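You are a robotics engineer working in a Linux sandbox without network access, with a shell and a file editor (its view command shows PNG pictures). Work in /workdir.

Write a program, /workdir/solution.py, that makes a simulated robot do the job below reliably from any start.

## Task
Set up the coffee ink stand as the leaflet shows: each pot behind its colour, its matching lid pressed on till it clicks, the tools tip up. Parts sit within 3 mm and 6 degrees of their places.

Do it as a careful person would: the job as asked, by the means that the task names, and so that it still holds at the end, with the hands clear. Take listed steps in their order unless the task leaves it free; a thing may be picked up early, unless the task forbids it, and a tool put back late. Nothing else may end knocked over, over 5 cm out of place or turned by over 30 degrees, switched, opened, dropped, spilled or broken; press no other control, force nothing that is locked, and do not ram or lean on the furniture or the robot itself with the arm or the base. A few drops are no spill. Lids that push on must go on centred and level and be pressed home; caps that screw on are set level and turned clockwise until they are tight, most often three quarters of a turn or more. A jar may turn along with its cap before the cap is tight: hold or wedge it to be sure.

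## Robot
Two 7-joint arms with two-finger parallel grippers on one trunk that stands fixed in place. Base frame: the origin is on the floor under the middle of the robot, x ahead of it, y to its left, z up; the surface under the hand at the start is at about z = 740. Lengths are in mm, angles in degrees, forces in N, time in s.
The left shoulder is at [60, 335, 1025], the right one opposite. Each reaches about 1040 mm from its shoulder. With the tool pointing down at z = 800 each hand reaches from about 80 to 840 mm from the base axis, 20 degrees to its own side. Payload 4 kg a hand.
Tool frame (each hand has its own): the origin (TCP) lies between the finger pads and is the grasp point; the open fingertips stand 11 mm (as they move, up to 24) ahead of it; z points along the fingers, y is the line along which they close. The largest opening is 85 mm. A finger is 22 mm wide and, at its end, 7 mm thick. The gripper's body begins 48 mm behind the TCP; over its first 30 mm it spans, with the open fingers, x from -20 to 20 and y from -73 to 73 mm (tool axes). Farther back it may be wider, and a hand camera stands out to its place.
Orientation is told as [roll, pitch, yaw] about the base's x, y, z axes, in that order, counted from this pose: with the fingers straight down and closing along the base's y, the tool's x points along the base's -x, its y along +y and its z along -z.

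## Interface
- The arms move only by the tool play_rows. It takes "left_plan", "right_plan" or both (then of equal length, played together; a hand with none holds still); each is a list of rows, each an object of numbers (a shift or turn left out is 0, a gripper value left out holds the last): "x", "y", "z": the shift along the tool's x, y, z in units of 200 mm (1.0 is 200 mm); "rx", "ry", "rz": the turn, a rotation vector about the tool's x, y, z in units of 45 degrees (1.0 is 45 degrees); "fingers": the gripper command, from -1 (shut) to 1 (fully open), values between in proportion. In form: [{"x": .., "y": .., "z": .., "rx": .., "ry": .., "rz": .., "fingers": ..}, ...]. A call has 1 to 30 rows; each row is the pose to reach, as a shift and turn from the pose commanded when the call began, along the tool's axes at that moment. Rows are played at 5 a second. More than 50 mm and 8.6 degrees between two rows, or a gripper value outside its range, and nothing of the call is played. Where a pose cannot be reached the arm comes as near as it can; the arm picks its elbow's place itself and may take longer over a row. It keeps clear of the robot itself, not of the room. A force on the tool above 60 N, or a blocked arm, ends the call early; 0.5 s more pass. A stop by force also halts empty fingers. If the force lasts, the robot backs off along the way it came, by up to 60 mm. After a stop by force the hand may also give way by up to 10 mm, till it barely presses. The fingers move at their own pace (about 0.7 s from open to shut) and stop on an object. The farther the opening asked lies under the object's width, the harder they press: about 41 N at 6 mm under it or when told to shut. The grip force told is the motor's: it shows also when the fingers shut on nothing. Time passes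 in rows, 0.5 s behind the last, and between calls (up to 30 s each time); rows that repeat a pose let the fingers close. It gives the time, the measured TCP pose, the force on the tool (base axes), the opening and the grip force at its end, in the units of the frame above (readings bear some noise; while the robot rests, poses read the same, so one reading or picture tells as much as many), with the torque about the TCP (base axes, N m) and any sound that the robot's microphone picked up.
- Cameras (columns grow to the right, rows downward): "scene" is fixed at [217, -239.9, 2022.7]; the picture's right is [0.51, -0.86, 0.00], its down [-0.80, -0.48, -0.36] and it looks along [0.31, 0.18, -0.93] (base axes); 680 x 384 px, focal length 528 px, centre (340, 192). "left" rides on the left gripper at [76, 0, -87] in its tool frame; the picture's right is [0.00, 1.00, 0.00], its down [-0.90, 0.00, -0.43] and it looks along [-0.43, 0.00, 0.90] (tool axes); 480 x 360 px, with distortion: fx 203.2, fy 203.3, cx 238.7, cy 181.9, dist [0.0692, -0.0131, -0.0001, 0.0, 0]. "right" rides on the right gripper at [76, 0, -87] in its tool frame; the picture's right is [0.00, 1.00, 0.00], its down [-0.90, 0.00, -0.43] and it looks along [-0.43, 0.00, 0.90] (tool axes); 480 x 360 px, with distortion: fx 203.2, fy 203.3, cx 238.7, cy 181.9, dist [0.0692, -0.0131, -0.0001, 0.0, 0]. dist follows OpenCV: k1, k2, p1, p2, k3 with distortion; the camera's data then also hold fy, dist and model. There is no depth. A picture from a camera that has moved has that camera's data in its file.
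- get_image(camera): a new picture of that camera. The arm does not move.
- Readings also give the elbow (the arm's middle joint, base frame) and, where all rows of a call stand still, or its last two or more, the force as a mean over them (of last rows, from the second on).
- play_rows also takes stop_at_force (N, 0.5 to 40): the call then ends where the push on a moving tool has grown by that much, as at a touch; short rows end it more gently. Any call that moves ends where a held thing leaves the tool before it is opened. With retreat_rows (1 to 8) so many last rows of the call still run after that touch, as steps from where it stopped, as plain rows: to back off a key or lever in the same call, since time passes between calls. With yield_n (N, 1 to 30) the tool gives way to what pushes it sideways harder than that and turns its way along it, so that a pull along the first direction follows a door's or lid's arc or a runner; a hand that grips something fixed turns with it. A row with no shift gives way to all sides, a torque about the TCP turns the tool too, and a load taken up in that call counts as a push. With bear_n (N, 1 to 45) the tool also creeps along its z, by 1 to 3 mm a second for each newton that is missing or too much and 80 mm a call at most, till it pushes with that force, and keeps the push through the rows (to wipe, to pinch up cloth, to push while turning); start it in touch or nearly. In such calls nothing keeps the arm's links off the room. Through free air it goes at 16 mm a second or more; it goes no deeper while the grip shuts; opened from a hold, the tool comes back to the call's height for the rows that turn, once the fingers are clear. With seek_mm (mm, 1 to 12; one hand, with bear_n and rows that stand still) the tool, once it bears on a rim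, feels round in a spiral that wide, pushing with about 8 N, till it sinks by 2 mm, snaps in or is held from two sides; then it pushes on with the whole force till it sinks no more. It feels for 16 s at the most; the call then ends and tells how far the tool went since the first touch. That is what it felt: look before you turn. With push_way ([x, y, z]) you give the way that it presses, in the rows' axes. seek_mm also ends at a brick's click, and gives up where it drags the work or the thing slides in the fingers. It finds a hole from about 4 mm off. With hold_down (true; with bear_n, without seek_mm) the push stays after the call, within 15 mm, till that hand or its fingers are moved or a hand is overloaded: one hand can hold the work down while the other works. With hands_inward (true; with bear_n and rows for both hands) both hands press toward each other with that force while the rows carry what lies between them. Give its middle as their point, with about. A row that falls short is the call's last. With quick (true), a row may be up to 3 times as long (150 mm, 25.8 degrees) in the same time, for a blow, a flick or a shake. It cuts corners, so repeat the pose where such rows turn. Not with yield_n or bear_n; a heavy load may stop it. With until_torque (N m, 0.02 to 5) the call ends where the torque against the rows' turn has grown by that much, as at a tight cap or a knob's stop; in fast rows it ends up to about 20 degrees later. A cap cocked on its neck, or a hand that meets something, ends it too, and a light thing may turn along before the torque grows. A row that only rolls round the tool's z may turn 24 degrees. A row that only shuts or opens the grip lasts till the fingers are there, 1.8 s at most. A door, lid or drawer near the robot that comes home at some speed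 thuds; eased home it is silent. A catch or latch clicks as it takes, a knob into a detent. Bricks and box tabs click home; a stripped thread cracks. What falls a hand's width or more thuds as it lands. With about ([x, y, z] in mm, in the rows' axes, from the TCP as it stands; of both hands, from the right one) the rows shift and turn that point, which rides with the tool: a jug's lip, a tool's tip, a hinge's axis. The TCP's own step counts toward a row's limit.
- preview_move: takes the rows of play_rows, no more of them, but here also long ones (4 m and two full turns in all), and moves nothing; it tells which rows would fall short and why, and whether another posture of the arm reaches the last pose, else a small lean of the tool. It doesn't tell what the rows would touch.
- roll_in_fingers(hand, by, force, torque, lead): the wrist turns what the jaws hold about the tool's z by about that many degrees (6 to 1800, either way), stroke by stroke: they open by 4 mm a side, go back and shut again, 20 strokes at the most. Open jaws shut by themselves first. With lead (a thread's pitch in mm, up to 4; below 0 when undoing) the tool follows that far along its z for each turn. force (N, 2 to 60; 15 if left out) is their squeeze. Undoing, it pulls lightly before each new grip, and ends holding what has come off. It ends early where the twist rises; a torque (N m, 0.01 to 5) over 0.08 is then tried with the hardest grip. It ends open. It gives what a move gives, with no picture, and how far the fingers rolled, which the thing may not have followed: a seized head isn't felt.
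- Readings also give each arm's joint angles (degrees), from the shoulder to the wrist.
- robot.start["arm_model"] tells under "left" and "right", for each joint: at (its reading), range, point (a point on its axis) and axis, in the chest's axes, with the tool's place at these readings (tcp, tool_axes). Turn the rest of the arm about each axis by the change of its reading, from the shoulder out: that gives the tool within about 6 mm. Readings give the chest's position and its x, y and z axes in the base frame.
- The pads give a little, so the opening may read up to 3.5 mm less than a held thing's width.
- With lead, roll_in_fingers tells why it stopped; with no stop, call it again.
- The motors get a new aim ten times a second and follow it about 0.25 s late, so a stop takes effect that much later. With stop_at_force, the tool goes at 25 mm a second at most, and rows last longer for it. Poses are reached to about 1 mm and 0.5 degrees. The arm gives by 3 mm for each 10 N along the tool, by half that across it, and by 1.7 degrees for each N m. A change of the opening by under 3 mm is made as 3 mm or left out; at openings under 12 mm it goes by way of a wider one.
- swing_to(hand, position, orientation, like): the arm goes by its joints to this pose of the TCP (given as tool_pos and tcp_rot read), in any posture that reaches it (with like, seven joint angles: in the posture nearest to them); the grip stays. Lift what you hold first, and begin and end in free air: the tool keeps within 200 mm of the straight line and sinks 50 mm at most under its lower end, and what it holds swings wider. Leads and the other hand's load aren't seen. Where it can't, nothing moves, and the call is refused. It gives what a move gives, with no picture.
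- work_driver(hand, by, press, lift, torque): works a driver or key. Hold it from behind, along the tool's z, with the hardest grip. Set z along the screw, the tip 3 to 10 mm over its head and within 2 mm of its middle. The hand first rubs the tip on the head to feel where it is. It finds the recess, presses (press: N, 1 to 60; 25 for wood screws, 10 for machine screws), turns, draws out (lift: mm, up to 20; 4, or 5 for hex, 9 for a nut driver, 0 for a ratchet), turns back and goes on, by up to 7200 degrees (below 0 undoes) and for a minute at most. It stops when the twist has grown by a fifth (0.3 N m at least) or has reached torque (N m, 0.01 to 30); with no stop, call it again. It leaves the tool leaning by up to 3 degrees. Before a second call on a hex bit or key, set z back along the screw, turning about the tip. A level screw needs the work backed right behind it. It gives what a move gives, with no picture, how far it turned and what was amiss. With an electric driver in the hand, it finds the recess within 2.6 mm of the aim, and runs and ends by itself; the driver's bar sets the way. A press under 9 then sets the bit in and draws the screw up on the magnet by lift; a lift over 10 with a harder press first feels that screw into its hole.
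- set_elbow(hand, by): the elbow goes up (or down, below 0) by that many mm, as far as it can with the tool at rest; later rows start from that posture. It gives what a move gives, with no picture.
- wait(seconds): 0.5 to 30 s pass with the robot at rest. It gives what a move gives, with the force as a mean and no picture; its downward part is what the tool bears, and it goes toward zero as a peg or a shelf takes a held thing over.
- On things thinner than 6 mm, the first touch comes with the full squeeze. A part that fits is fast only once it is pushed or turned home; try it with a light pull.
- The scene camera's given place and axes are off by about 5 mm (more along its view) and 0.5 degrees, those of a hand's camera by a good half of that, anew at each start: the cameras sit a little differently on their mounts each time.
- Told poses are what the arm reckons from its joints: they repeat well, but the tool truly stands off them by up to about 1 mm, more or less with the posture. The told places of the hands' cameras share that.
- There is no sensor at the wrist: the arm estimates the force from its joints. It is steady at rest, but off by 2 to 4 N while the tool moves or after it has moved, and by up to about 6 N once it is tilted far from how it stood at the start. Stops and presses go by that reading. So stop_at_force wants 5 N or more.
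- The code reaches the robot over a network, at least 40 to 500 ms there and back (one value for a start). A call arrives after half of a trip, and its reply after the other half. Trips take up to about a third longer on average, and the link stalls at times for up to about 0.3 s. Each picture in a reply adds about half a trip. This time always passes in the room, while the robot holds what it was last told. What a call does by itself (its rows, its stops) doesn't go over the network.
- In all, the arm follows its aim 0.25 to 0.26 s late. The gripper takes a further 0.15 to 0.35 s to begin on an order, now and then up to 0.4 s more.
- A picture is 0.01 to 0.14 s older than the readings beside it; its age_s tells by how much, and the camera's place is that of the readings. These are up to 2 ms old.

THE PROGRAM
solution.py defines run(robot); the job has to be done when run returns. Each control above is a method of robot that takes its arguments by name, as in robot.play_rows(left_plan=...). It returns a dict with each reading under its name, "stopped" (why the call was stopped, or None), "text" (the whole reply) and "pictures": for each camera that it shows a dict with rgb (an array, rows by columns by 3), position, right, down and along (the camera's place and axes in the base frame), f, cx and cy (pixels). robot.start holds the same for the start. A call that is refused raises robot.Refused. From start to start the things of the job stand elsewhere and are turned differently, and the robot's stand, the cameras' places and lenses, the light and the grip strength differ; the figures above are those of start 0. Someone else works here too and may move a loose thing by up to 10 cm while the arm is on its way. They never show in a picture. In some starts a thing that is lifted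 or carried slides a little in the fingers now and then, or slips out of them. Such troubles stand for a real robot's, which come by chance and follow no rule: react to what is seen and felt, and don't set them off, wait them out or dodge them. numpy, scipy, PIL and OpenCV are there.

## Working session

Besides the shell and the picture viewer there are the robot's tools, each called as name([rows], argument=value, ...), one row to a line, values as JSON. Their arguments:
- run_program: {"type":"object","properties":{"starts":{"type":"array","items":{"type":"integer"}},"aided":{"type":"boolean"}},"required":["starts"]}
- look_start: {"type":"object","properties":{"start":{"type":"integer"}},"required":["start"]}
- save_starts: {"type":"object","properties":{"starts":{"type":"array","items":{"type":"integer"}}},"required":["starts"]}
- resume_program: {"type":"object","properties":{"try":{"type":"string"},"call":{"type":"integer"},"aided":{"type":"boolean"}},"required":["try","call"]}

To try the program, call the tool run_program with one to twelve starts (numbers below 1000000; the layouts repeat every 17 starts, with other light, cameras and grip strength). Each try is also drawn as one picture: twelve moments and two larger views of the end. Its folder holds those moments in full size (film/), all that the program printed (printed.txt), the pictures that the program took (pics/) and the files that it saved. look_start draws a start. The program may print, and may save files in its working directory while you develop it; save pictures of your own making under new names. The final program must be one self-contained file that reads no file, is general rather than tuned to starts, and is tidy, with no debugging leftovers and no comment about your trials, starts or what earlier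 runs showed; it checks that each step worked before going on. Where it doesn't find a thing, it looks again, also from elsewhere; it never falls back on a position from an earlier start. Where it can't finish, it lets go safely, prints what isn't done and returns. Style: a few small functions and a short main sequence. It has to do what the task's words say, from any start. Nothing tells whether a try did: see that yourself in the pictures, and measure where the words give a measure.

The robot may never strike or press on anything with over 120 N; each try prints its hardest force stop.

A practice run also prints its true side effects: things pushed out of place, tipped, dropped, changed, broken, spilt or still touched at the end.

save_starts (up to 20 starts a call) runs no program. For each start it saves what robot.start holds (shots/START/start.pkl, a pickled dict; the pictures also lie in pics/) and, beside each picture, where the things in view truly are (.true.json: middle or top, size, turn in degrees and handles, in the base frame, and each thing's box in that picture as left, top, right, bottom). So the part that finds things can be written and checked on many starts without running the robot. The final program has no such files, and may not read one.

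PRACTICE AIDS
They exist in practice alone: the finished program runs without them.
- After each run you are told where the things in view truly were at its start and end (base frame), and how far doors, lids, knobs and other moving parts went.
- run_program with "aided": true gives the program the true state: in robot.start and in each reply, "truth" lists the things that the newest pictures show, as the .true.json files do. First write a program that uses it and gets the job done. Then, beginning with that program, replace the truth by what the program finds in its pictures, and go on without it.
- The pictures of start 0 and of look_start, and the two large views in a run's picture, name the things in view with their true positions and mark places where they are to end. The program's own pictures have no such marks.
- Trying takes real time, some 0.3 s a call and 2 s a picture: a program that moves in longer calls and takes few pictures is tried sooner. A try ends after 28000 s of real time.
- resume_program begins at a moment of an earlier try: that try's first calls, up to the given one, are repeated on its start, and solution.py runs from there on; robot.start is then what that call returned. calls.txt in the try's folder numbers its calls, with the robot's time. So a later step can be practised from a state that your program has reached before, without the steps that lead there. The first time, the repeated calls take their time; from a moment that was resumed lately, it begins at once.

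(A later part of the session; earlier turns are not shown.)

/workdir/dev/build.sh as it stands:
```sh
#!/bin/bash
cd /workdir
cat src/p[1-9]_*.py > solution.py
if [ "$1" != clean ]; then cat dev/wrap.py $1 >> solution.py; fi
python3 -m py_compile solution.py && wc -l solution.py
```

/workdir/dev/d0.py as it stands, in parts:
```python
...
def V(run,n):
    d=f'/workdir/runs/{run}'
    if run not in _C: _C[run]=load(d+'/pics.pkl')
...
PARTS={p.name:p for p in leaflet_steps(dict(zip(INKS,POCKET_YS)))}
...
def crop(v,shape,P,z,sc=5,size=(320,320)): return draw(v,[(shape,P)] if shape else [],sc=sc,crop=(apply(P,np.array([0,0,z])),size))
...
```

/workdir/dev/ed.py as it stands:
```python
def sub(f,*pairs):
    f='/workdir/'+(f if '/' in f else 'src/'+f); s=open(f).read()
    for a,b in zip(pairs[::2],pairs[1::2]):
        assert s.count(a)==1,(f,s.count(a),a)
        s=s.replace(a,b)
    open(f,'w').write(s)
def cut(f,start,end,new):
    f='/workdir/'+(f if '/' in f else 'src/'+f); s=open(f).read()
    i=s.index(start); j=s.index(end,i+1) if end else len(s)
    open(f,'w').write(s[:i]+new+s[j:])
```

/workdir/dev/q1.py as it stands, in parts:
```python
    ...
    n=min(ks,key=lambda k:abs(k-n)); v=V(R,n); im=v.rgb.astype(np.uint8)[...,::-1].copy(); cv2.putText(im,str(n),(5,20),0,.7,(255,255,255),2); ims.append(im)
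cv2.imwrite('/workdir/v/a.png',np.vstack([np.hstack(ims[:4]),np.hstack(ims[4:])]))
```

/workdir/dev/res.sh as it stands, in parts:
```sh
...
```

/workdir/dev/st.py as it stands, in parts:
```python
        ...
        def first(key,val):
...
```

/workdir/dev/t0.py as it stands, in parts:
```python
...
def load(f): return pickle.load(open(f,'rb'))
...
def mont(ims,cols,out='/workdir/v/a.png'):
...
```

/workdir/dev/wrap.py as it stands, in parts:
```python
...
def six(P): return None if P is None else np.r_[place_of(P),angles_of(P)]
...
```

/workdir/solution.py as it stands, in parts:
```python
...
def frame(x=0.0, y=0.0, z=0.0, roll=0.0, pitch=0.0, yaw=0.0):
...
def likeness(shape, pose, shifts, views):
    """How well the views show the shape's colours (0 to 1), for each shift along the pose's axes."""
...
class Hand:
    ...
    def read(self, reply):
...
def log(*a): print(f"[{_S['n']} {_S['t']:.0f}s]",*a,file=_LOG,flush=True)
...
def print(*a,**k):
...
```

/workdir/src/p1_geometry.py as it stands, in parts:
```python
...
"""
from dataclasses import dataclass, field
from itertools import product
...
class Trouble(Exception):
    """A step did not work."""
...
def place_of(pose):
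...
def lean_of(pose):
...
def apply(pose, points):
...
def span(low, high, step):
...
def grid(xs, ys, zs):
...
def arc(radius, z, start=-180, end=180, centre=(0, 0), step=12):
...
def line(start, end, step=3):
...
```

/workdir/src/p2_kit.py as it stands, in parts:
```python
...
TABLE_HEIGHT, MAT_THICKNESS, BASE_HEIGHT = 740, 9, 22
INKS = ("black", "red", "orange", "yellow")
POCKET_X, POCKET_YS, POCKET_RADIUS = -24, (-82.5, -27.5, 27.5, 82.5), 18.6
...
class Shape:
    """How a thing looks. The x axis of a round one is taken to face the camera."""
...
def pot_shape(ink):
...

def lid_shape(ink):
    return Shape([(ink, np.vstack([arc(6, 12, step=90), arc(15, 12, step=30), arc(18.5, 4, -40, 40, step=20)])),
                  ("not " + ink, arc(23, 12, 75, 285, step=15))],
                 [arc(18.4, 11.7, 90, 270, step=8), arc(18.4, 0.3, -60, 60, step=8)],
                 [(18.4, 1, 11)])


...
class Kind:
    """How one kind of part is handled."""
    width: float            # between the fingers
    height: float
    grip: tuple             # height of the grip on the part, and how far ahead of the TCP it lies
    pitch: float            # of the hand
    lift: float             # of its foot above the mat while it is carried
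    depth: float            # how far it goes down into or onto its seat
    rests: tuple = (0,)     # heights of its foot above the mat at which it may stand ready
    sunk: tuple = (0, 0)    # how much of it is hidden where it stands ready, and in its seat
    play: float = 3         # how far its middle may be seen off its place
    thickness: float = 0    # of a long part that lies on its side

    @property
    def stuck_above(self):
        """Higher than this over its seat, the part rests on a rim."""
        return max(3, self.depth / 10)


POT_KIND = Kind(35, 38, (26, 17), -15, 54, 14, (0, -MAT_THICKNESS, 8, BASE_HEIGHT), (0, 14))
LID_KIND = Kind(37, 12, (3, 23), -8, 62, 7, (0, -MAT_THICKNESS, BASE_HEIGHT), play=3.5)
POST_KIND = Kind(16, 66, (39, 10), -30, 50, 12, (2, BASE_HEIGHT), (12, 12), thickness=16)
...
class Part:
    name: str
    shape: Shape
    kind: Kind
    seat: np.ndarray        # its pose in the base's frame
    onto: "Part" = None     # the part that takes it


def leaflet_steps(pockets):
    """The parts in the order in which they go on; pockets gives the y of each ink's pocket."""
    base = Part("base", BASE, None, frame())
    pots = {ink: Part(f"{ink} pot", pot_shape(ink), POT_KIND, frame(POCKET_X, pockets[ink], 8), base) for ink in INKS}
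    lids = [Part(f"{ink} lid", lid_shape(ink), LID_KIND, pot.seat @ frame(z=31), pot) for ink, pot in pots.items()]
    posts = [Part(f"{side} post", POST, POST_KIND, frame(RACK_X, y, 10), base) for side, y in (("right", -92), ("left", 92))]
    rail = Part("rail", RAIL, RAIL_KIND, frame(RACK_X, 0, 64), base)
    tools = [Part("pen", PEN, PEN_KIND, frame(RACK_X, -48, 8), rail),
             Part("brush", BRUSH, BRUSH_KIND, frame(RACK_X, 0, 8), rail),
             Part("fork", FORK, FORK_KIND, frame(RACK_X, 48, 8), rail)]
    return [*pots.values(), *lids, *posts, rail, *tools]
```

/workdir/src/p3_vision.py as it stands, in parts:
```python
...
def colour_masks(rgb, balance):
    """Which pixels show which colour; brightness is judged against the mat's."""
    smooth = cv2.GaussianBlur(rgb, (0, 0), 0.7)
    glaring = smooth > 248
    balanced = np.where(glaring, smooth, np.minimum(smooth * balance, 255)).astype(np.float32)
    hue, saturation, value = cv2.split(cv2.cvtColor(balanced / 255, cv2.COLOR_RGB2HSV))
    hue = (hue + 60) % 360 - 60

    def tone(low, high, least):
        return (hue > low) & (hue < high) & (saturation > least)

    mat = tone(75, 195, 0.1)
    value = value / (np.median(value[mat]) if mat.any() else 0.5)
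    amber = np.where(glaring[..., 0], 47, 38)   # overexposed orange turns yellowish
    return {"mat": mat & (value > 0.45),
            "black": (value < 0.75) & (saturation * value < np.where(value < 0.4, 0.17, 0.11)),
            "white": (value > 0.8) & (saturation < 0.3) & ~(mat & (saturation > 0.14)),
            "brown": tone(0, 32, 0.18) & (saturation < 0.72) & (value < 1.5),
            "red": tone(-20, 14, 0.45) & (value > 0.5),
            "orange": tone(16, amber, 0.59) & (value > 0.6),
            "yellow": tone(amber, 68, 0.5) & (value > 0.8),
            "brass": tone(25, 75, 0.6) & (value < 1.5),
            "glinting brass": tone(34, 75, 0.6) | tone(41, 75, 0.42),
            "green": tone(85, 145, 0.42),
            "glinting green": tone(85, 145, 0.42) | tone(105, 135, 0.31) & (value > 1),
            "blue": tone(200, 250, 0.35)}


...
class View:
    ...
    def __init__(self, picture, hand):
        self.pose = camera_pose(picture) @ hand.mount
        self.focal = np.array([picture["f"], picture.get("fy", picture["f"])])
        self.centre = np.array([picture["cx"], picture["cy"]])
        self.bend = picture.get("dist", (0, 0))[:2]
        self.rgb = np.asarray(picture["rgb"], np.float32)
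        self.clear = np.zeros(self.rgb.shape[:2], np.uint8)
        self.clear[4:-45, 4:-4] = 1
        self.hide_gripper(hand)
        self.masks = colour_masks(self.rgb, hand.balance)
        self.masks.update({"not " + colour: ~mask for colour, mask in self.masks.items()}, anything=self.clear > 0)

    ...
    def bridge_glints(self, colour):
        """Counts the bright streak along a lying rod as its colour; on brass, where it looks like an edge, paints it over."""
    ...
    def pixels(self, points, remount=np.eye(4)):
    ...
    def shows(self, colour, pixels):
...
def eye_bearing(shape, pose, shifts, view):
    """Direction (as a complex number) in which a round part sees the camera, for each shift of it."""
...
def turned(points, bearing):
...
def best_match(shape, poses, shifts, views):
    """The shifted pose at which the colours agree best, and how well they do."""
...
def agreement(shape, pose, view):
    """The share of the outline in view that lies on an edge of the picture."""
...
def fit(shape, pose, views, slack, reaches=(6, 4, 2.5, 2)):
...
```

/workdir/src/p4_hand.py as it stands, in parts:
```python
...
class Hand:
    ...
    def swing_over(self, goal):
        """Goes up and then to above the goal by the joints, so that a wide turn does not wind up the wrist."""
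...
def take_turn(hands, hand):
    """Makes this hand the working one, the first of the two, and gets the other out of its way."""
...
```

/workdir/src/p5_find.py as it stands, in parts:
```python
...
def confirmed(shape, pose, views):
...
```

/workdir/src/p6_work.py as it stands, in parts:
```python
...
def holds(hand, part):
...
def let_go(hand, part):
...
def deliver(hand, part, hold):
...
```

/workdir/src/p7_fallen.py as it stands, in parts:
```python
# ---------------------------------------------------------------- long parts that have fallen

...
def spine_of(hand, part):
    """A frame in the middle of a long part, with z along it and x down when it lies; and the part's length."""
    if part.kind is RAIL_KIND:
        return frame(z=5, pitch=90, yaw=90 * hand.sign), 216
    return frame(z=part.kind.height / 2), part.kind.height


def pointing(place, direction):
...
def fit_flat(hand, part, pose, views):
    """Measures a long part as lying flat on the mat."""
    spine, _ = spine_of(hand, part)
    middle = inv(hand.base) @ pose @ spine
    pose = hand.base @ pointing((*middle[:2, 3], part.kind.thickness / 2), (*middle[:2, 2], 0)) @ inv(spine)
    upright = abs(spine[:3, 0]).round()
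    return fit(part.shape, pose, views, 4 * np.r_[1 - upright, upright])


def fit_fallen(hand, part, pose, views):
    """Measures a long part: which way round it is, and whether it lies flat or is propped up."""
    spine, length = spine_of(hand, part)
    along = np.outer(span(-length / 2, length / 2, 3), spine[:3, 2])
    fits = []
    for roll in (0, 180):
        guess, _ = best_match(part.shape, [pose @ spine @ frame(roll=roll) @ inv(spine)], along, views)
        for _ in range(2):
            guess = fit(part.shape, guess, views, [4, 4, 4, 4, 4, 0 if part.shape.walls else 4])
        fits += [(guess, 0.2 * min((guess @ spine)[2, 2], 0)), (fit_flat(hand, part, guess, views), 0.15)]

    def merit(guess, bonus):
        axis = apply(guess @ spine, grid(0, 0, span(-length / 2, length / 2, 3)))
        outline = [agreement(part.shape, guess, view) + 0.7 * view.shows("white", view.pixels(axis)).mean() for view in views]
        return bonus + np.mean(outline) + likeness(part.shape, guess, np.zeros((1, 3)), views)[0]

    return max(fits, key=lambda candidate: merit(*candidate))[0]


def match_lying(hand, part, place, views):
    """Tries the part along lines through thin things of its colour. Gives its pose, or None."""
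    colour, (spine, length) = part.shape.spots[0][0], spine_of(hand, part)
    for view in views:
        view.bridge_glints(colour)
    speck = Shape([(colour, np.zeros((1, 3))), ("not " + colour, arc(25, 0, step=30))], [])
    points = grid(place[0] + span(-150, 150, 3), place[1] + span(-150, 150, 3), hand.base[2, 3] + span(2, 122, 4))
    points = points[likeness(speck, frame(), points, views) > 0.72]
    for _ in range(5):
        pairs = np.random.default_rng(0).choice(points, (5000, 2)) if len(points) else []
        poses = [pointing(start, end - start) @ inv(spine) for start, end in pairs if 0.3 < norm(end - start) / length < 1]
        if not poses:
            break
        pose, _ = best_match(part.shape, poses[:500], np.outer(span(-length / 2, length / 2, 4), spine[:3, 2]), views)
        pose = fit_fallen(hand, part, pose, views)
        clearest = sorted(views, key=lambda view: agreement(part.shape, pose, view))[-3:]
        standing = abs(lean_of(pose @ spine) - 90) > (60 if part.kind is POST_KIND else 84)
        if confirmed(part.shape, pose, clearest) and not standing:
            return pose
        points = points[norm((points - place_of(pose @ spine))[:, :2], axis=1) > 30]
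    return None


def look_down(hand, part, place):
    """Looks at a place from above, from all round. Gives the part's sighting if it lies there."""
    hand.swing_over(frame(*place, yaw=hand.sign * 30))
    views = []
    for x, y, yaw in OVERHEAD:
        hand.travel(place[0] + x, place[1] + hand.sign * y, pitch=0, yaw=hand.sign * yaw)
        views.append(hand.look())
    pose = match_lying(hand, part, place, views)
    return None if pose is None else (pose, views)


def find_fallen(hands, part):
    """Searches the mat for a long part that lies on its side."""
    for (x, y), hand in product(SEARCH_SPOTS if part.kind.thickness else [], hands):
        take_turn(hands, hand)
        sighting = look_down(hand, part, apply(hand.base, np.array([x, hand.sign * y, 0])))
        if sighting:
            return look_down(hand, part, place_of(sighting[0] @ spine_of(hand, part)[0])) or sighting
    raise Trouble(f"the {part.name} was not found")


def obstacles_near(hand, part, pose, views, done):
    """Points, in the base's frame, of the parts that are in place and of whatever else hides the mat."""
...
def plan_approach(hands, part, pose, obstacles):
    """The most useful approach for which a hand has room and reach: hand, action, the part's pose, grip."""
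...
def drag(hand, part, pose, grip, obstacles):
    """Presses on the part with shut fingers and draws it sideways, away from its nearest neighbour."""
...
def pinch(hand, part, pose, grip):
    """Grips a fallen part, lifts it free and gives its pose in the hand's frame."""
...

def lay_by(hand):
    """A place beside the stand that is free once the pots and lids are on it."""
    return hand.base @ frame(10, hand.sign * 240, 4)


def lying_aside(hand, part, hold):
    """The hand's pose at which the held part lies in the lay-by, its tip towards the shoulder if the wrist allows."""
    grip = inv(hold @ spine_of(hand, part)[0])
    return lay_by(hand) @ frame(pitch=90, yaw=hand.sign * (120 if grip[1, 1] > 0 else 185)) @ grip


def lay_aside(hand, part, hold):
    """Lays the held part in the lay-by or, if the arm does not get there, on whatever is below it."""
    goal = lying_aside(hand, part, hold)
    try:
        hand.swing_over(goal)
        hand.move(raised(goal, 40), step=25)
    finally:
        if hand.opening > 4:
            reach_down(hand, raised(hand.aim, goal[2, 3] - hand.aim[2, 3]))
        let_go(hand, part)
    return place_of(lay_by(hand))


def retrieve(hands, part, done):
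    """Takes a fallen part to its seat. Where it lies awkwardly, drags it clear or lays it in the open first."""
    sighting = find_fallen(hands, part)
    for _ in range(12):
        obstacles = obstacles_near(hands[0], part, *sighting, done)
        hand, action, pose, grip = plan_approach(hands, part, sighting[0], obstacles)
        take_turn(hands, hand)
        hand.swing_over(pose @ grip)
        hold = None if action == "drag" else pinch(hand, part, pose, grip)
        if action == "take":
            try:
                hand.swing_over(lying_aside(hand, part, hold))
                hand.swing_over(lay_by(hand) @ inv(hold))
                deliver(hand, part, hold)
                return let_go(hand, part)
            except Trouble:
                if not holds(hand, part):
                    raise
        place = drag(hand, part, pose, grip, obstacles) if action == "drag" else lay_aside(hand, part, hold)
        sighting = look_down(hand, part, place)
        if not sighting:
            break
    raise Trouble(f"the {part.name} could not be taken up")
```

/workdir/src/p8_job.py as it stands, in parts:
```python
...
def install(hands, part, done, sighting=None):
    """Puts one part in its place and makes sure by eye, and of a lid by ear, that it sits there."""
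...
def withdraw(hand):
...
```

```bash
cd /workdir; for d in runs/0*; do [ -f $d/printed.txt ] || continue; grep -q "on purpose" $d/solution.py 2>/dev/null && continue; grep -H "left the tool\|slipped out" $d/printed.txt | sed -E 's/runs\///; s/\/printed.txt//; s/: the .*//' ; done | uniq -c | tr -s ' ' | tr '\n' ';' | cut -c1-1500; echo; grep -l "_WHICH=.*\(lid\|pot\)" runs/*/solution.py | cut -d/ -f2 | tr '\n' ' '
cd dev; cat > q4.py <<'E'
exec(open('d0.py').read())
import re
from multiprocessing import Pool
def one(R):
    out=[]; part=None
    try: L=open(f'/workdir/runs/{R}/log.txt').read().splitlines()
    except: return out
    for i,l in enumerate(L):
        m=re.search(r'== (.*)',l)
        if m: part=m[1]
        m=re.search(r'confirm (\w+) \[(\d+), (\d+)\] score (\S+) \[(.*?)\] \[(.*?)\]',l)
        if not m: continue
        name=part
        if part=='final':
            k=[re.search(r'SEAT (\w+ lid)',x) for x in L[i:i+3] if 'SEAT' in x]
            name=k[0][1] if k and k[0] else ''
        if name not in('orange lid','red lid') or min(eval(m[6]))<.6: continue
        p=PARTS[name]; vs=[V(R,int(m[2])),V(R,int(m[3]))]; P=frame(*map(float,m[5].split())); ink=name.split()[0]
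        a=likeness(p.shape,P,np.zeros((1,3)),vs)[0]
        for v in vs: v.masks[ink]=v.masks[ink]&~v.masks['brown']; v.masks['not '+ink]=~v.masks[ink]
        out.append((R,name,part=='final',int(m[2]),round(a,2),round(likeness(p.shape,P,np.zeros((1,3)),vs)[0],2)))
    return out
Rs=[d.split('/')[-1] for d in glob.glob('/workdir/runs/03[27]_*')]
res=sum(Pool(4).map(one,Rs),[])
print(len(res)); 
for r in res:
    if min(r[4:])<.93: print(*r)
E
nproc; timeout 500 python3 q4.py | head -40
```

```text
 1 012_start8:the right arm fell short: stopped in row 3 (right hand); 1 013_start8:the left arm fell short: stopped in row 4 (left hand); 1 013_start8:the right arm fell short: stopped in row 5 (right hand); 1 021_start16:orange lid; 1 025_start23:right post; 1 025_start24:orange pot; 1 025_start24:right post; 1 027_start103:orange pot; 1 032_start107:rail; 1 032_start108:left post; 1 032_start115:yellow lid; 1 037_start116:black lid; 2 037_start116:right post; 1 037_start123:black pot;

2
136
037_start120 red lid False 223 1.0 0.88
037_start118 orange lid False 323 0.73 1.0
037_start118 orange lid True 624 0.73 1.0
037_start118 orange lid True 628 0.48 1.0
037_start108 red lid False 226 0.99 0.92
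037_start125 red lid False 237 0.98 0.9
037_start125 orange lid False 281 0.99 0.91
032_start114 red lid False 235 0.99 0.92
032_start114 orange lid True 648 0.85 0.85
032_start112 red lid False 300 0.99 0.91
037_start119 red lid False 258 0.98 0.9
032_start107 red lid False 223 0.98 0.91
037_start107 red lid False 222 0.96 0.92
032_start104 red lid False 246 0.98 0.92
032_start109 red lid False 263 1.0 0.91
032_start113 orange lid False 308 0.0 0.0
032_start113 orange lid False 312 0.0 0.0
032_start113 orange lid True 727 0.91 1.0
032_start106 red lid False 234 0.98 0.88
032_start106 orange lid False 278 0.98 0.92
037_start122 red lid False 246 0.98 0.91
```

```bash
cd /workdir; awk -F'[][ ]' '$2>=296 && $2<=345' runs/032_start113/log.txt | cut -c1-140 | head -24; cd dev; cat > q5.py <<'E'
exec(open('d0.py').read())
import re
def hsv(v,pts):
    sm=cv2.GaussianBlur(v.rgb,(0,0),.7); b=np.where(sm>248,sm,np.minimum(sm*v.e['balance'],255)).astype(np.float32)
    h=cv2.cvtColor(b/255,cv2.COLOR_RGB2HSV); h[...,2]/=np.median(h[...,2][v.masks['mat']])
    px=v.pixels(pts); ok=v.shows('anything',px); c,r=(px[ok]+.5).astype(int).T; return h[r,c]
D={}
for R in sorted(d.split('/')[-1] for d in glob.glob('/workdir/runs/03[27]_*')+glob.glob('/workdir/runs/025_*')):
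    L=open(f'/workdir/runs/{R}/log.txt').read().splitlines(); part=None
    for i,l in enumerate(L):
        m=re.search(r'== (.*)',l)
        if m: part=m[1]
        m=re.search(r'confirm (\w+) \[(\d+), (\d+)\] score (\S+) \[(.*?)\] \[(.*?)\]',l)
        if not m: continue
        name=part
        if part=='final':
            k=[re.search(r'SEAT (\w+ lid)',x) for x in L[i:i+3] if 'SEAT' in x]
            name=k[0][1] if k and k[0] else ''
        if name not in('orange lid','orange pot') or min(eval(m[6]))<.6: continue
        p=PARTS[name]; P=frame(*map(float,m[5].split()))
        for n in m[2],m[3]:
            try: v=V(R,int(n))
            except Exception: continue
            b=eye_bearing(p.shape,P,np.zeros(3),v)
            for c,pts in p.shape.spots:
                if 'orange' in c: D.setdefault((name,c),[]).append((R,n,hsv(v,apply(P,turned(pts,b)))))
pickle.dump(D,open('/tmp/or.pkl','wb'))
im=np.full((600,1500,3),255,np.uint8)
for k,(key,col) in enumerate(zip(D,[(255,0,0),(0,160,0),(0,0,255)])):
    print(key,col)
    for h,s,v in np.vstack([x[2] for x in D[key]]):
        if h<60: cv2.circle(im,(int(h*12),int(599-s*599)),1,col,-1); cv2.circle(im,(750+int(h*12),int(599-v*200)),1,col,-1)
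for h in range(0,60,10):
    for o in (0,750): cv2.line(im,(o+h*12,0),(o+h*12,600),(200,200,200)); cv2.putText(im,str(h),(o+h*12,590),0,.5,0)
for s in range(10): cv2.line(im,(0,599-s*60),(720,599-s*60),(200,200,200)); cv2.putText(im,str(s/10),(0,599-s*60),0,.5,0)
for s in range(6): cv2.line(im,(750,599-s*100),(1500,599-s*100),(200,200,200)); cv2.putText(im,str(s/2),(750,599-s*100),0,.5,0)
cv2.imwrite('/workdir/v/a.png',im)
E
timeout 550 python3 q5.py
```

```text
[300 339s] PRINT orange lid: the orange lid is no longer where it was; looking again
[310 353s]   confirm False [308, 310] score 0.0 [ 543.9 -123.4  785.5] [0.76, 0.71]
[314 357s]   confirm False [312, 314] score 0.0 [ 543.9 -123.1  785.9] [0.8, 0.76]
[314 357s]   SEAT orange lid None False 
[316 360s]   match [ 697.1 -419.8  748.8   -0. ] 1.0
[320 363s]   confirm True [318, 320] score 1.0 [ 697.5 -419.6  748.8] [0.98, 1.0]
[329 375s]   picked right [ 697.6 -419.6  748.8    0.    -0.1   -0. ] w 36.8 f 30.9 
[329 375s]   deliver right [ -0.6   0.1 -25.7  -0.1   8.    0.2] w 36.8
[331 377s]   hold [-0.  -0.   0.2  0.   0.  -0. ] 0.97
[333 379s]   hold [-0.  -0.1  0.2 -0.   0.   0. ] 1.0
[335 383s]   hold [-0.  -0.   0.1  0.   0.   0. ] 0.97
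[335 383s]   sight 335 [ 1.2 -0.8  0.   0.   0.  -0. ] 0.91
[336 383s]   hold [-0.  -0.   0.2  0.   0.  -0. ] 1.0
[338 384s]   hold [-0.  -0.   0.1  0.   0.  -0. ] 0.97
[341 388s]   down 7 True [-0.1  0.   1.6] F [0.9, 0.6, 5.3]
('orange pot', 'orange') (255, 0, 0)
('orange lid', 'orange') (0, 160, 0)
('orange lid', 'not orange') (0, 0, 255)
```

View /workdir/v/a.png

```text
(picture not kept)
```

```bash
cd /workdir; cp -r src /tmp/src_037; python3 - <<'E'
exec(open('dev/ed.py').read())
sub('p3_vision.py','''"orange": tone(16, amber, 0.59) & (value > 0.6),''','''"orange": tone(16, amber, np.where(value > 0.95, 0.59, 0.69)) & (value > 0.6),''')
import pickle,numpy as np
D=pickle.load(open('/tmp/or.pkl','rb'))
for k,L in D.items():
    f=lambda a,t:np.mean((a[:,0]>16)&(a[:,0]<47)&(a[:,1]>np.where(a[:,2]>.95,.59,t))&(a[:,2]>.6))
    for t in (.59,.69): print(k,t,np.percentile([f(x[2],t) for x in L if len(x[2])],[0,2,10,50,90,98,100]).round(2))
E
cd dev; cat > q6.py <<'E'
exec(open('d0.py').read())
import re
# labels with the new mask
w=[]
for R in sorted(d.split('/')[-1] for d in glob.glob('/workdir/runs/03[27]_*')):
    n=int(re.search(r'\[(\d+) \d+s\] labels',open(f'/workdir/runs/{R}/log.txt').read())[1]); v=V(R,n)
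    labels = [v.pixels(apply(v.e['base'], grid(-54, pocket + span(-9, 9, 3), [11, 13, 15]))) for pocket in POCKET_YS]
    w.append([v.shows(ink, label).mean() for label,ink in zip(labels,INKS)])
print(np.array(w).T)
R='037_start123'
sh=Shape([('black',np.vstack([arc(17.4,z,-50,50,step=25) for z in (18,22,26)])),('white',np.vstack([arc(17.2,z,-50,50,step=25) for z in (3,8,12)])),('white',arc(16,33,-50,50,step=25))],
 [arc(17.4,28.1,-66,66),arc(17.4,15.4,-66,66)],[(17.4,15,28),(17,2,15)])
vs=[V(R,n) for n in (77,87,89,93)]
B=vs[0].e['base']
P,s=best_match(sh,[B@frame(50,230,17.4,yaw=y)@frame(pitch=90)@frame(z=-19) for y in range(0,360,15)],grid(0,span(-40,40,2),span(-40,40,2)),vs)
P=fit(sh,P,vs,[4,4,4,4,4,0]); print(s,six(inv(B)@P),place_of(P@frame(z=19)),lean_of(P),[agreement(sh,P,v) for v in vs])
full=Shape(sh.spots,sh.edges+[arc(17,0),arc(14.7,38),arc(17,31)],sh.walls)
ims=[crop(v,None,P,19,8,(480,480)) for v in vs]+[crop(v,full,P,19,8,(480,480)) for v in vs]
mont(ims,4)
# mat extent
pts=grid(span(-300,300,5),span(-500,500,5),0); ok=np.zeros(len(pts),bool)
for n in (63,71,75,80,91,95,98,100): v=V(R,n); ok|=v.shows('mat',v.pixels(apply(v.e['base'],pts)))
print(np.percentile(pts[ok],[.3,99.7],axis=0))
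E
python3 q6.py
```

```text
('orange pot', 'orange') 0.59 [0.5 0.7 0.8 1.  1.  1.  1. ]
('orange pot', 'orange') 0.69 [0.5 0.6 0.7 0.9 1.  1.  1. ]
('orange lid', 'orange') 0.59 [0.13 0.46 0.96 1.   1.   1.   1.  ]
('orange lid', 'orange') 0.69 [0.13 0.46 0.91 1.   1.   1.   1.  ]
('orange lid', 'not orange') 0.59 [0.   0.   0.   0.   0.07 0.44 0.87]
('orange lid', 'not orange') 0.69 [0.   0.   0.   0.   0.   0.02 0.2 ]
[[0.81 0.67 0.9  1.   0.81 0.67 0.67 0.67 0.76 0.71 0.67 0.67 0.9  0.95 1.   1.   0.67 0.67 1.   0.67 1.   1.   0.67 1.  ]
 [0.95 1.   1.   1.   0.67 0.71 0.9  1.   1.   1.   0.86 0.67 1.   0.67 1.   1.   1.   1.   0.67 1.   1.   1.   1.   1.  ]
 [0.67 0.67 0.67 0.67 0.67 1.   0.95 0.71 0.67 1.   0.67 0.76 0.9  0.67 0.67 1.   0.9  1.   0.67 1.   0.67 1.   1.   0.76]
 [1.   0.67 0.95 1.   0.81 1.   0.62 1.   1.   1.   0.67 0.95 1.   1.   1.   1.   0.81 1.   1.   1.   1.   1.   1.   1.  ]]
0.95341950199441 [  49.6   210.58   19.58 -178.56   88.25  -90.  ] [615.16 228.77 768.5 ] 91.72257059230971 [np.float64(0.98), np.float64(0.96), np.float64(1.0), np.float64(0.92)]
[[ -95. -365.    0.]
 [ 300.  365.    0.]]
```

View /workdir/v/a.png

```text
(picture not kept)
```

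```bash
cd /workdir; grep -c "0.69" src/p3_vision.py; grep -c flank src/p2_kit.py; python3 - <<'E'
exec(open('dev/ed.py').read())
sub('p1_geometry.py','import dataclass, field','import dataclass, field, replace')
sub('p2_kit.py','''def lid_shape(ink):''','''def pot_flank(ink):
    return Shape([(ink, np.vstack([arc(17.4, z, -50, 50, step=25) for z in (18, 22, 26)])),
                  ("white", np.vstack([arc(17.2, z, -50, 50, step=25) for z in (2, 7, 12, 34)])),
                  ("not white", np.vstack([grid(0, [-22, 22], [5, 15, 25]), grid(0, [-18, 18], 36)]))],
                 [arc(radius, z, -66, 66) for radius, z in ((17.1, 0.5), (17.4, 15.4), (17.4, 28.1), (14.7, 37.6))],
                 [(17.2, 2, 15), (17.4, 15, 28), (14.7, 32, 37)])


def lid_shape(ink):''',
'''# of a long part that lies on its side''','''# of a part that can fall on its side''',
'''(0, -MAT_THICKNESS, 8, BASE_HEIGHT), (0, 14))''','''(0, -MAT_THICKNESS, 8, BASE_HEIGHT), (0, 14), thickness=35)''',
'''    onto: "Part" = None     # the part that takes it
''','''    onto: "Part" = None     # the part that takes it
    flank: Shape = None     # how it looks on its side, if that differs
''',
'''    pots = {ink: Part(f"{ink} pot", pot_shape(ink), POT_KIND, frame(POCKET_X, pockets[ink], 8), base) for ink in INKS}
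''','''    pots = {ink: Part(f"{ink} pot", pot_shape(ink), POT_KIND, frame(POCKET_X, pockets[ink], 8), base, pot_flank(ink))
            for ink in INKS}
''')
cut('p7_fallen.py','def match_lying(','def look_down(','''def guess_lying(hand, part, points, views):
    """The likeliest pose of a fallen part, given points that show its colour; None if there are too few."""
    spine, length = spine_of(hand, part)
    if len(points) == 0:
        return None
    if part.kind is POT_KIND:
        headings = [frame(pitch=90, yaw=yaw) for yaw in span(0, 345, 15)]
        matches = [best_match(part.shape, [way @ inv(spine)], apply(inv(way), points), views) for way in headings]
        return max(matches, key=lambda match: match[1])[0]
    pairs = np.random.default_rng(0).choice(points, (5000, 2))
    poses = [pointing(start, end - start) @ inv(spine) for start, end in pairs if 0.3 < norm(end - start) / length < 1]
    along = np.outer(span(-length / 2, length / 2, 4), spine[:3, 2])
    return best_match(part.shape, poses[:500], along, views)[0] if poses else None


def match_lying(hand, part, place, views):
    """Tries the part on one thin thing of its colour after another. Gives its pose, or None."""
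    colour, (spine, _) = part.shape.spots[0][0], spine_of(hand, part)
    for view in views:
        view.bridge_glints(colour)
    speck = Shape([(colour, np.zeros((1, 3))), ("not " + colour, arc(25, 0, step=30))], [])
    points = grid(place[0] + span(-150, 150, 3), place[1] + span(-150, 150, 3), hand.base[2, 3] + span(2, 122, 4))
    points = points[likeness(speck, frame(), points, views) > 0.72]
    for _ in range(5):
        guess = guess_lying(hand, part, points, views)
        if guess is None:
            break
        pose = fit_fallen(hand, part, guess, views)
        clearest = sorted(views, key=lambda view: agreement(part.shape, pose, view))[-3:]
        standing = abs(lean_of(pose @ spine) - 90) > (60 if part.kind is POST_KIND else 84)
        if confirmed(part.shape, pose, clearest) and not standing:
            return pose
        points = points[norm((points - place_of(pose @ spine))[:, :2], axis=1) > 30]
    return None


''')
sub('p7_fallen.py','long parts that have fallen','parts that have fallen',
'A frame in the middle of a long part','A frame in the middle of a part',
'Measures a long part as lying','Measures a part as lying','Measures a long part: which','Measures a fallen part: which',
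'for a long part that lies','for a part that lies',
'''def lay_by(hand):
    """A place beside the stand that is free once the pots and lids are on it."""
    return hand.base @ frame(10, hand.sign * 240, 4)
''','''def lay_by(hand, part):
    """A free place beside the stand: behind the pots or, once they and the lids are gone, where they were."""
    x, y = (125, 315) if part.kind is POT_KIND else (10, 240)
    return hand.base @ frame(x, hand.sign * y, 4)
''','return lay_by(hand) @ frame(pitch','return lay_by(hand, part) @ frame(pitch','place_of(lay_by(hand))','place_of(lay_by(hand, part))')
cut('p7_fallen.py','def retrieve(',None,'''def retrieve(hands, part, done):
    """Takes a fallen part to its seat. Where it lies awkwardly, drags it clear or lays it in the open first."""
    fallen = replace(part, shape=part.flank or part.shape)
    sighting = find_fallen(hands, fallen)
    for _ in range(12):
        obstacles = obstacles_near(hands[0], part, *sighting, done)
        hand, action, pose, grip = plan_approach(hands, part, sighting[0], obstacles)
        take_turn(hands, hand)
        hand.swing_over(pose @ grip)
        hold = None if action == "drag" else pinch(hand, fallen, pose, grip)
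        if action == "take":
            try:
                hand.swing_over(lying_aside(hand, part, hold))
                hand.swing_over(lay_by(hand, part) @ inv(hold))
                deliver(hand, part, hold)
                return let_go(hand, part)
            except Trouble:
                if not holds(hand, part):
                    raise
        place = drag(hand, part, pose, grip, obstacles) if action == "drag" else lay_aside(hand, part, hold)
        sighting = look_down(hand, fallen, place)
        if not sighting:
            break
    raise Trouble(f"the {part.name} could not be taken up")


''')
E
dev/build.sh; cat dev/rec.sh
```

```text
1
0
1305 solution.py
#!/bin/bash
sed -n '/== right post/,$p' /workdir/runs/$1/log.txt | grep -E "==|DROP|lying|PLAN|reached|PRINT|REFUSED|Error|SLIP|msg|${2:-XXXX}" | grep -v "dropped on purpose" | sed 's/  */ /g' | cut -c1-${3:-190}
```

run_program(starts=[123,116])

```text
start 123: the program ran to its end; ended at 785 s after 692 calls; force stops 0; side effects: none; picture: runs/038_start123/film.png
truly, at the start (base frame, mm): pale coffee ink pot middle [615.0, 270.0, 768.0], turned -90.0 degrees; light coffee ink pot middle [535.0, 190.0, 768.0], turned -90.0 degrees; strong coffee ink pot middle [535.0, 270.0, 768.0], turned -90.0 degrees; dark coffee ink pot middle [615.0, 190.0, 768.0], turned -90.0 degrees; rail post middle [695.0, 180.0, 784.0], turned -90.0 degrees; rail post middle [695.0, 120.0, 784.0], turned -90.0 degrees; tool rail middle [760.0, 150.0, 762.0], turned -90.0 degrees; inking fork middle [695.0, -190.0, 825.0], turned -90.0 degrees; wash brush middle [695.0, -120.0, 828.0], turned -90.0 degrees; dip pen middle [695.0, -60.0, 826.0], turned -90.0 degrees; pot lid middle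 [535.0, -270.0, 755.0], turned -90.0 degrees; pot lid middle [598.0, -263.0, 755.0], turned -87.0 degrees; pot lid middle [615.0, -190.0, 755.0], turned -90.0 degrees; pot lid middle [515.0, -177.0, 755.0], turned 127.0 degrees; ink stand base middle [565.0, 0.0, 760.0], turned -90.0 degrees; ink stand project board middle [635.0, 0.0, 764.0], turned -90.0 degrees
truly, at the end (base frame, mm): strong coffee ink pot middle [542.0, -27.0, 776.0], turned -90.0 degrees; dark coffee ink pot middle [542.0, -81.0, 776.0], turned -85.0 degrees; rail post middle [600.0, 92.0, 792.0], turned -90.0 degrees; rail post middle [600.0, -92.0, 792.0], turned -90.0 degrees; tool rail middle [600.0, 0.0, 818.0], turned -90.0 degrees; inking fork middle [600.0, 48.0, 833.0], turned -90.0 degrees; wash brush middle [599.0, 0.0, 836.0], turned -98.0 degrees; dip pen middle [599.0, -48.0, 834.0], turned -89.0 degrees; pot lid middle [542.0, 83.0, 794.0], turned -101.0 degrees; pot lid middle [542.0, 28.0, 794.0], turned -87.0 degrees; pot lid middle [542.0, -27.0, 794.0], turned -90.0 degrees; pot lid middle [542.0, -81.0, 794.0], turned 127.0 degrees; yellow t-shirt middle [669.0, -533.0, 774.0], its own corners (two of the hem, then the upper outer ends) [[738.0, -533.0, 742.0], [681.0, -533.0, 741.0], [641.0, -439.0, 741.0], [728.0, -615.0, 745.0]], the middle of its top edge [578.0, -527.0, 741.0], 21% lying open; ink stand base middle [566.0, 1.0, 760.0], turned -90.0 degrees
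The stand is set up.

start 116: the program ran to its end; ended at 1140 s after 845 calls; force stops 0; side effects: none; picture: runs/038_start116/film.png
truly, at the start (base frame, mm): pale coffee ink pot middle [615.0, 320.0, 768.0], turned -90.0 degrees; light coffee ink pot middle [535.0, 240.0, 768.0], turned -90.0 degrees; strong coffee ink pot middle [535.0, 320.0, 768.0], turned -90.0 degrees; dark coffee ink pot middle [615.0, 240.0, 768.0], turned -90.0 degrees; rail post middle [695.0, 230.0, 784.0], turned -90.0 degrees; rail post middle [695.0, 170.0, 784.0], turned -90.0 degrees; tool rail middle [760.0, 200.0, 762.0], turned -90.0 degrees; inking fork middle [695.0, -140.0, 825.0], turned -90.0 degrees; wash brush middle [695.0, -70.0, 828.0], turned -90.0 degrees; dip pen middle [695.0, -10.0, 826.0], turned -90.0 degrees; pot lid middle [535.0, -220.0, 755.0], turned -90.0 degrees; pot lid middle [602.0, -205.0, 755.0], turned -57.0 degrees; pot lid middle [615.0, -140.0, 755.0], turned -90.0 degrees; pot lid middle [534.0, -159.0, 755.0], turned 136.0 degrees; ink stand base middle [565.0, 50.0, 760.0], turned -90.0 degrees; ink stand project board middle [635.0, 50.0, 764.0], turned -90.0 degrees
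truly, at the end (base frame, mm): pale coffee ink pot middle [541.0, 134.0, 776.0], turned -94.0 degrees; light coffee ink pot middle [542.0, 78.0, 776.0], turned -89.0 degrees; strong coffee ink pot middle [541.0, 22.0, 776.0], turned -90.0 degrees; dark coffee ink pot middle [542.0, -32.0, 776.0], turned -90.0 degrees; rail post middle [600.0, -42.0, 792.0], turned -90.0 degrees; rail post middle [599.0, 142.0, 792.0], turned -90.0 degrees; tool rail middle [600.0, 51.0, 818.0], turned -90.0 degrees; inking fork middle [599.0, 99.0, 833.0], turned -90.0 degrees; wash brush middle [600.0, 51.0, 836.0], turned -90.0 degrees; dip pen middle [600.0, 3.0, 834.0], turned -83.0 degrees; pot lid middle [541.0, 134.0, 794.0], turned -90.0 degrees; pot lid middle [542.0, 78.0, 794.0], turned -57.0 degrees; pot lid middle [541.0, 22.0, 794.0], turned -93.0 degrees; pot lid middle [542.0, -32.0, 794.0], turned 135.0 degrees; yellow t-shirt middle [669.0, -483.0, 774.0], its own corners (two of the hem, then the upper outer ends) [[738.0, -483.0, 742.0], [681.0, -483.0, 741.0], [641.0, -389.0, 741.0], [728.0, -565.0, 745.0]], the middle of its top edge [578.0, -477.0, 741.0], 21% lying open; ink stand base middle [565.0, 50.0, 760.0], turned -90.0 degrees
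red lid: the red lid is no longer where it was; looking again
The stand is set up.
```

```bash
cd /workdir; sed -n '56,62p;72,75p' runs/037_start123/calls.txt | cut -c1-120; cat > dev/x5.py <<'E'
def exp(robot,hands,parts):
    done=[]
    for name in ('black pot','red pot'):
        install(hands,parts[name],done); done.append(parts[name])
    for h in hands: withdraw(h)
E
dev/res.sh 037_start123 dev/x5.py
```

```text
56 69.9 s play_rows
57 71.3 s play_rows
58 72.7 s play_rows
59 74.1 s play_rows
60 76.1 s play_rows
61 78.3 s swing_to
62 80.0 s play_rows
72 91.0 s play_rows
73 91.0 s get_image
74 94.0 s play_rows
75 94.1 s get_image
1319 solution.py
```

resume_program(try="037_start123", call=73, aided=true)

```text
start 123: the program ran to its end; ended at 386 s after 190 calls; force stops 0; side effects: none; picture: runs/039_start123/film.png
truly, at the start (base frame, mm): pale coffee ink pot middle [615.0, 270.0, 768.0], turned -90.0 degrees; light coffee ink pot middle [535.0, 190.0, 768.0], turned -90.0 degrees; strong coffee ink pot middle [535.0, 270.0, 768.0], turned -90.0 degrees; dark coffee ink pot middle [615.0, 190.0, 768.0], turned -90.0 degrees; rail post middle [695.0, 180.0, 784.0], turned -90.0 degrees; rail post middle [695.0, 120.0, 784.0], turned -90.0 degrees; tool rail middle [760.0, 150.0, 762.0], turned -90.0 degrees; inking fork middle [695.0, -190.0, 825.0], turned -90.0 degrees; wash brush middle [695.0, -120.0, 828.0], turned -90.0 degrees; dip pen middle [695.0, -60.0, 826.0], turned -90.0 degrees; pot lid middle [535.0, -270.0, 755.0], turned -90.0 degrees; pot lid middle [598.0, -263.0, 755.0], turned -87.0 degrees; pot lid middle [615.0, -190.0, 755.0], turned -90.0 degrees; pot lid middle [515.0, -177.0, 755.0], turned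 127.0 degrees; ink stand base middle [565.0, 0.0, 760.0], turned -90.0 degrees; ink stand project board middle [635.0, 0.0, 764.0], turned -90.0 degrees
truly, at the end (base frame, mm): pale coffee ink pot middle [615.0, 270.0, 768.0], turned -90.0 degrees; light coffee ink pot middle [535.0, 190.0, 768.0], turned -90.0 degrees; strong coffee ink pot middle [541.0, -28.0, 776.0], turned -90.0 degrees; dark coffee ink pot middle [542.0, -82.0, 776.0], turned 175.0 degrees; rail post middle [695.0, 180.0, 784.0], turned -90.0 degrees; rail post middle [695.0, 120.0, 784.0], turned -90.0 degrees; tool rail middle [760.0, 150.0, 762.0], turned -90.0 degrees; inking fork middle [695.0, -190.0, 825.0], turned -90.0 degrees; wash brush middle [695.0, -120.0, 828.0], turned -90.0 degrees; dip pen middle [695.0, -60.0, 826.0], turned -90.0 degrees; pot lid middle [535.0, -270.0, 755.0], turned -90.0 degrees; pot lid middle [598.0, -263.0, 755.0], turned -87.0 degrees; pot lid middle [615.0, -190.0, 755.0], turned -90.0 degrees; pot lid middle [515.0, -177.0, 755.0], turned 127.0 degrees; yellow t-shirt middle [669.0, -533.0, 774.0], its own corners (two of the hem, then the upper outer ends) [[738.0, -533.0, 742.0], [681.0, -533.0, 741.0], [641.0, -439.0, 741.0], [728.0, -615.0, 745.0]], the middle of its top edge [578.0, -527.0, 741.0], 21% lying open; ink stand base middle [565.0, 0.0, 760.0], turned -90.0 degrees
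```

```bash
cd /workdir; grep -v "match\|hold" runs/039_start123/log.txt | cut -c1-170 | head -34
```

```text
[1 92s] == black pot
[40 142s]   confirm False [40, 32, 38] score 0.0 [ 537.5 -178.4  765.8] [0.4, 0.55, 0.62]
[40 142s]   confirm False [40, 32, 38] score 0.0 [ 598.1 -189.5  766.1] [0.43, 0.46, 0.46]
[40 142s]   confirm False [36, 40, 32] score 0.0 [ 678.4 -168.2  766.4] [0.49, 0.53, 0.56]
[40 142s]   confirm False [36, 34, 40] score 0.0 [ 498.3 -137.8  765.7] [0.38, 0.5, 0.51]
[40 142s]   confirm False [32, 38, 36] score 0.0 [ 729.1 -131.6  766.7] [0.42, 0.51, 0.54]
[40 142s]   lying right 32 true [ 49.2 230.5  18. ] tilt 90 yaw 180.0
[53 170s]   confirm False [49, 45, 47] score 0.0 [ 497.  -103.2  766.4] [0.22, 0.25, 0.41]
[53 170s]   confirm False [51, 45, 49] score 0.0 [589.3 -96.1 766.8] [0.31, 0.32, 0.32]
[53 170s]   confirm False [53, 51, 49] score 0.0 [538.3 -83.3 766.6] [0.36, 0.4, 0.42]
[53 170s]   confirm False [47, 53, 49] score 0.0 [651.2 -67.5 767.1] [0.35, 0.36, 0.38]
[53 170s]   confirm False [45, 51, 49] score 0.0 [623.1 -37.8 767. ] [0.23, 0.23, 0.28]
[53 170s]   lying left 45 true [ 49.9 230.8  17.5] tilt 90 yaw 180.0
[66 196s]   confirm False [66, 62, 60] score 0.0 [ 594.3 -192.1  766. ] [0.37, 0.46, 0.5]
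[66 196s]   confirm False [60, 62, 64] score 0.0 [ 495.1 -181.   765.6] [0.53, 0.55, 0.66]
[66 196s]   confirm False [66, 60, 58] score 0.0 [ 672.5 -157.8  766.4] [0.36, 0.47, 0.5]
[66 196s]   confirm False [64, 60, 62] score 0.0 [ 550.2 -132.4  765.9] [0.42, 0.51, 0.56]
[66 196s]   confirm False [60, 64, 62] score 0.0 [ 728.3 -128.4  766.7] [0.45, 0.47, 0.53]
[66 196s]   lying right 58 true [ 49.2 230.5  18. ] tilt 90 yaw 180.0
[79 220s]   confirm True [71, 77, 79] score 0.97 [616.  210.3 767. ] [0.97, 0.99, 0.99]
[79 220s]   lying left 71 true [ 49.9 230.8  17.5] tilt 90 yaw 180.0 err [ 1.  -0.7  0. ] lean 90.0 head 90
[91 239s]   confirm True [91, 87, 83] score 0.98 [615.9 210.3 767. ] [0.97, 0.99, 1.0]
[91 239s]   lying left 83 true [ 49.9 230.8  17.5] tilt 90 yaw 180.0 err [ 0.9 -0.7  0. ] lean 90.0 head 90
[91 239s]   PLAN left shift [ 50.8 230.1  38.1   0.    0.   89.8]
[98 252s]   reached [-0.9 -0.4 -0.7] F [0.4, -0.7, 1.5]
[105 265s]   reached [-1.1  0.2 17.8] F [0.1, -0.1, 0.5]
[119 288s]   confirm True [111, 119, 113] score 0.98 [699.9 297.1 767.4] [0.97, 0.99, 1.0]
[119 288s]   lying left 111 true [125.  314.7  17.1] tilt 90 yaw -150.0 err [ 0.4 -0.4  0.4] lean 90.1 head 120
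[119 288s]   PLAN left take [115.8 331.2  34.9   0.   45.  119.7]
[128 303s]   reached [-0.5  0.  -0. ] F [0.9, 0.8, -0.4]
[134 317s]   deliver left [-19.8  -0.6 -34.9  -0.4  44.8  -0.2] w 35.7
[140 327s]   sight 140 [-0.2  0.1  0.2  0.   0.   0.1] 1.0
[147 335s]   down 7 True [ 0.4 -0.3  0.6] F [0.5, 0.1, 0.3]
[154 342s]   confirm True [152, 154] score 1.0 [541.8 -83.3 757.6] [0.97, 0.95]
```

View /workdir/runs/039_start123/film.png

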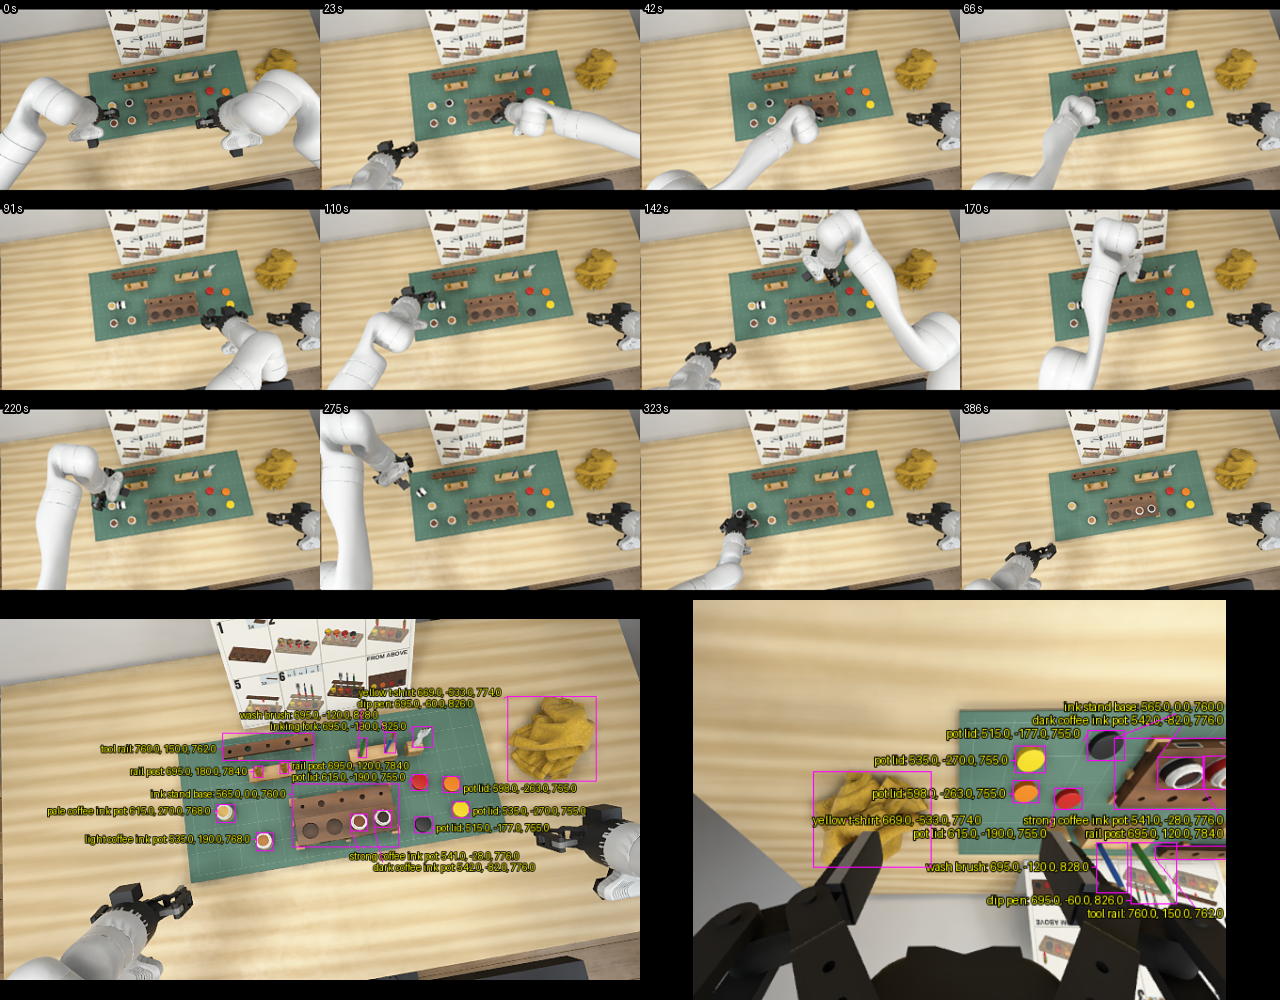

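```bash
cd /workdir; (echo "_WHICH=('pot','lid'); _TIMES=1; _WHEN=[0,1,2,2,3]"; cat dev/drop.py; echo; echo "_ls=leaflet_steps"; echo "def leaflet_steps(p): return _ls(p)[:8]") > dev/_x.py; dev/build.sh dev/_x.py; sed -i "s/== right post/== \${FROM:-right post}/; s/sed -n '\(.*\)\$p'/sed -n \"\1\\\\\$p\"/" dev/rec.sh; cat dev/rec.sh
```

```text
1332 solution.py
#!/bin/bash
sed -n "/== ${FROM:-right post}/,\$p" /workdir/runs/$1/log.txt | grep -E "==|DROP|lying|PLAN|reached|PRINT|REFUSED|Error|SLIP|msg|${2:-XXXX}" | grep -v "dropped on purpose" | sed 's/  */ /g' | cut -c1-${3:-190}
```

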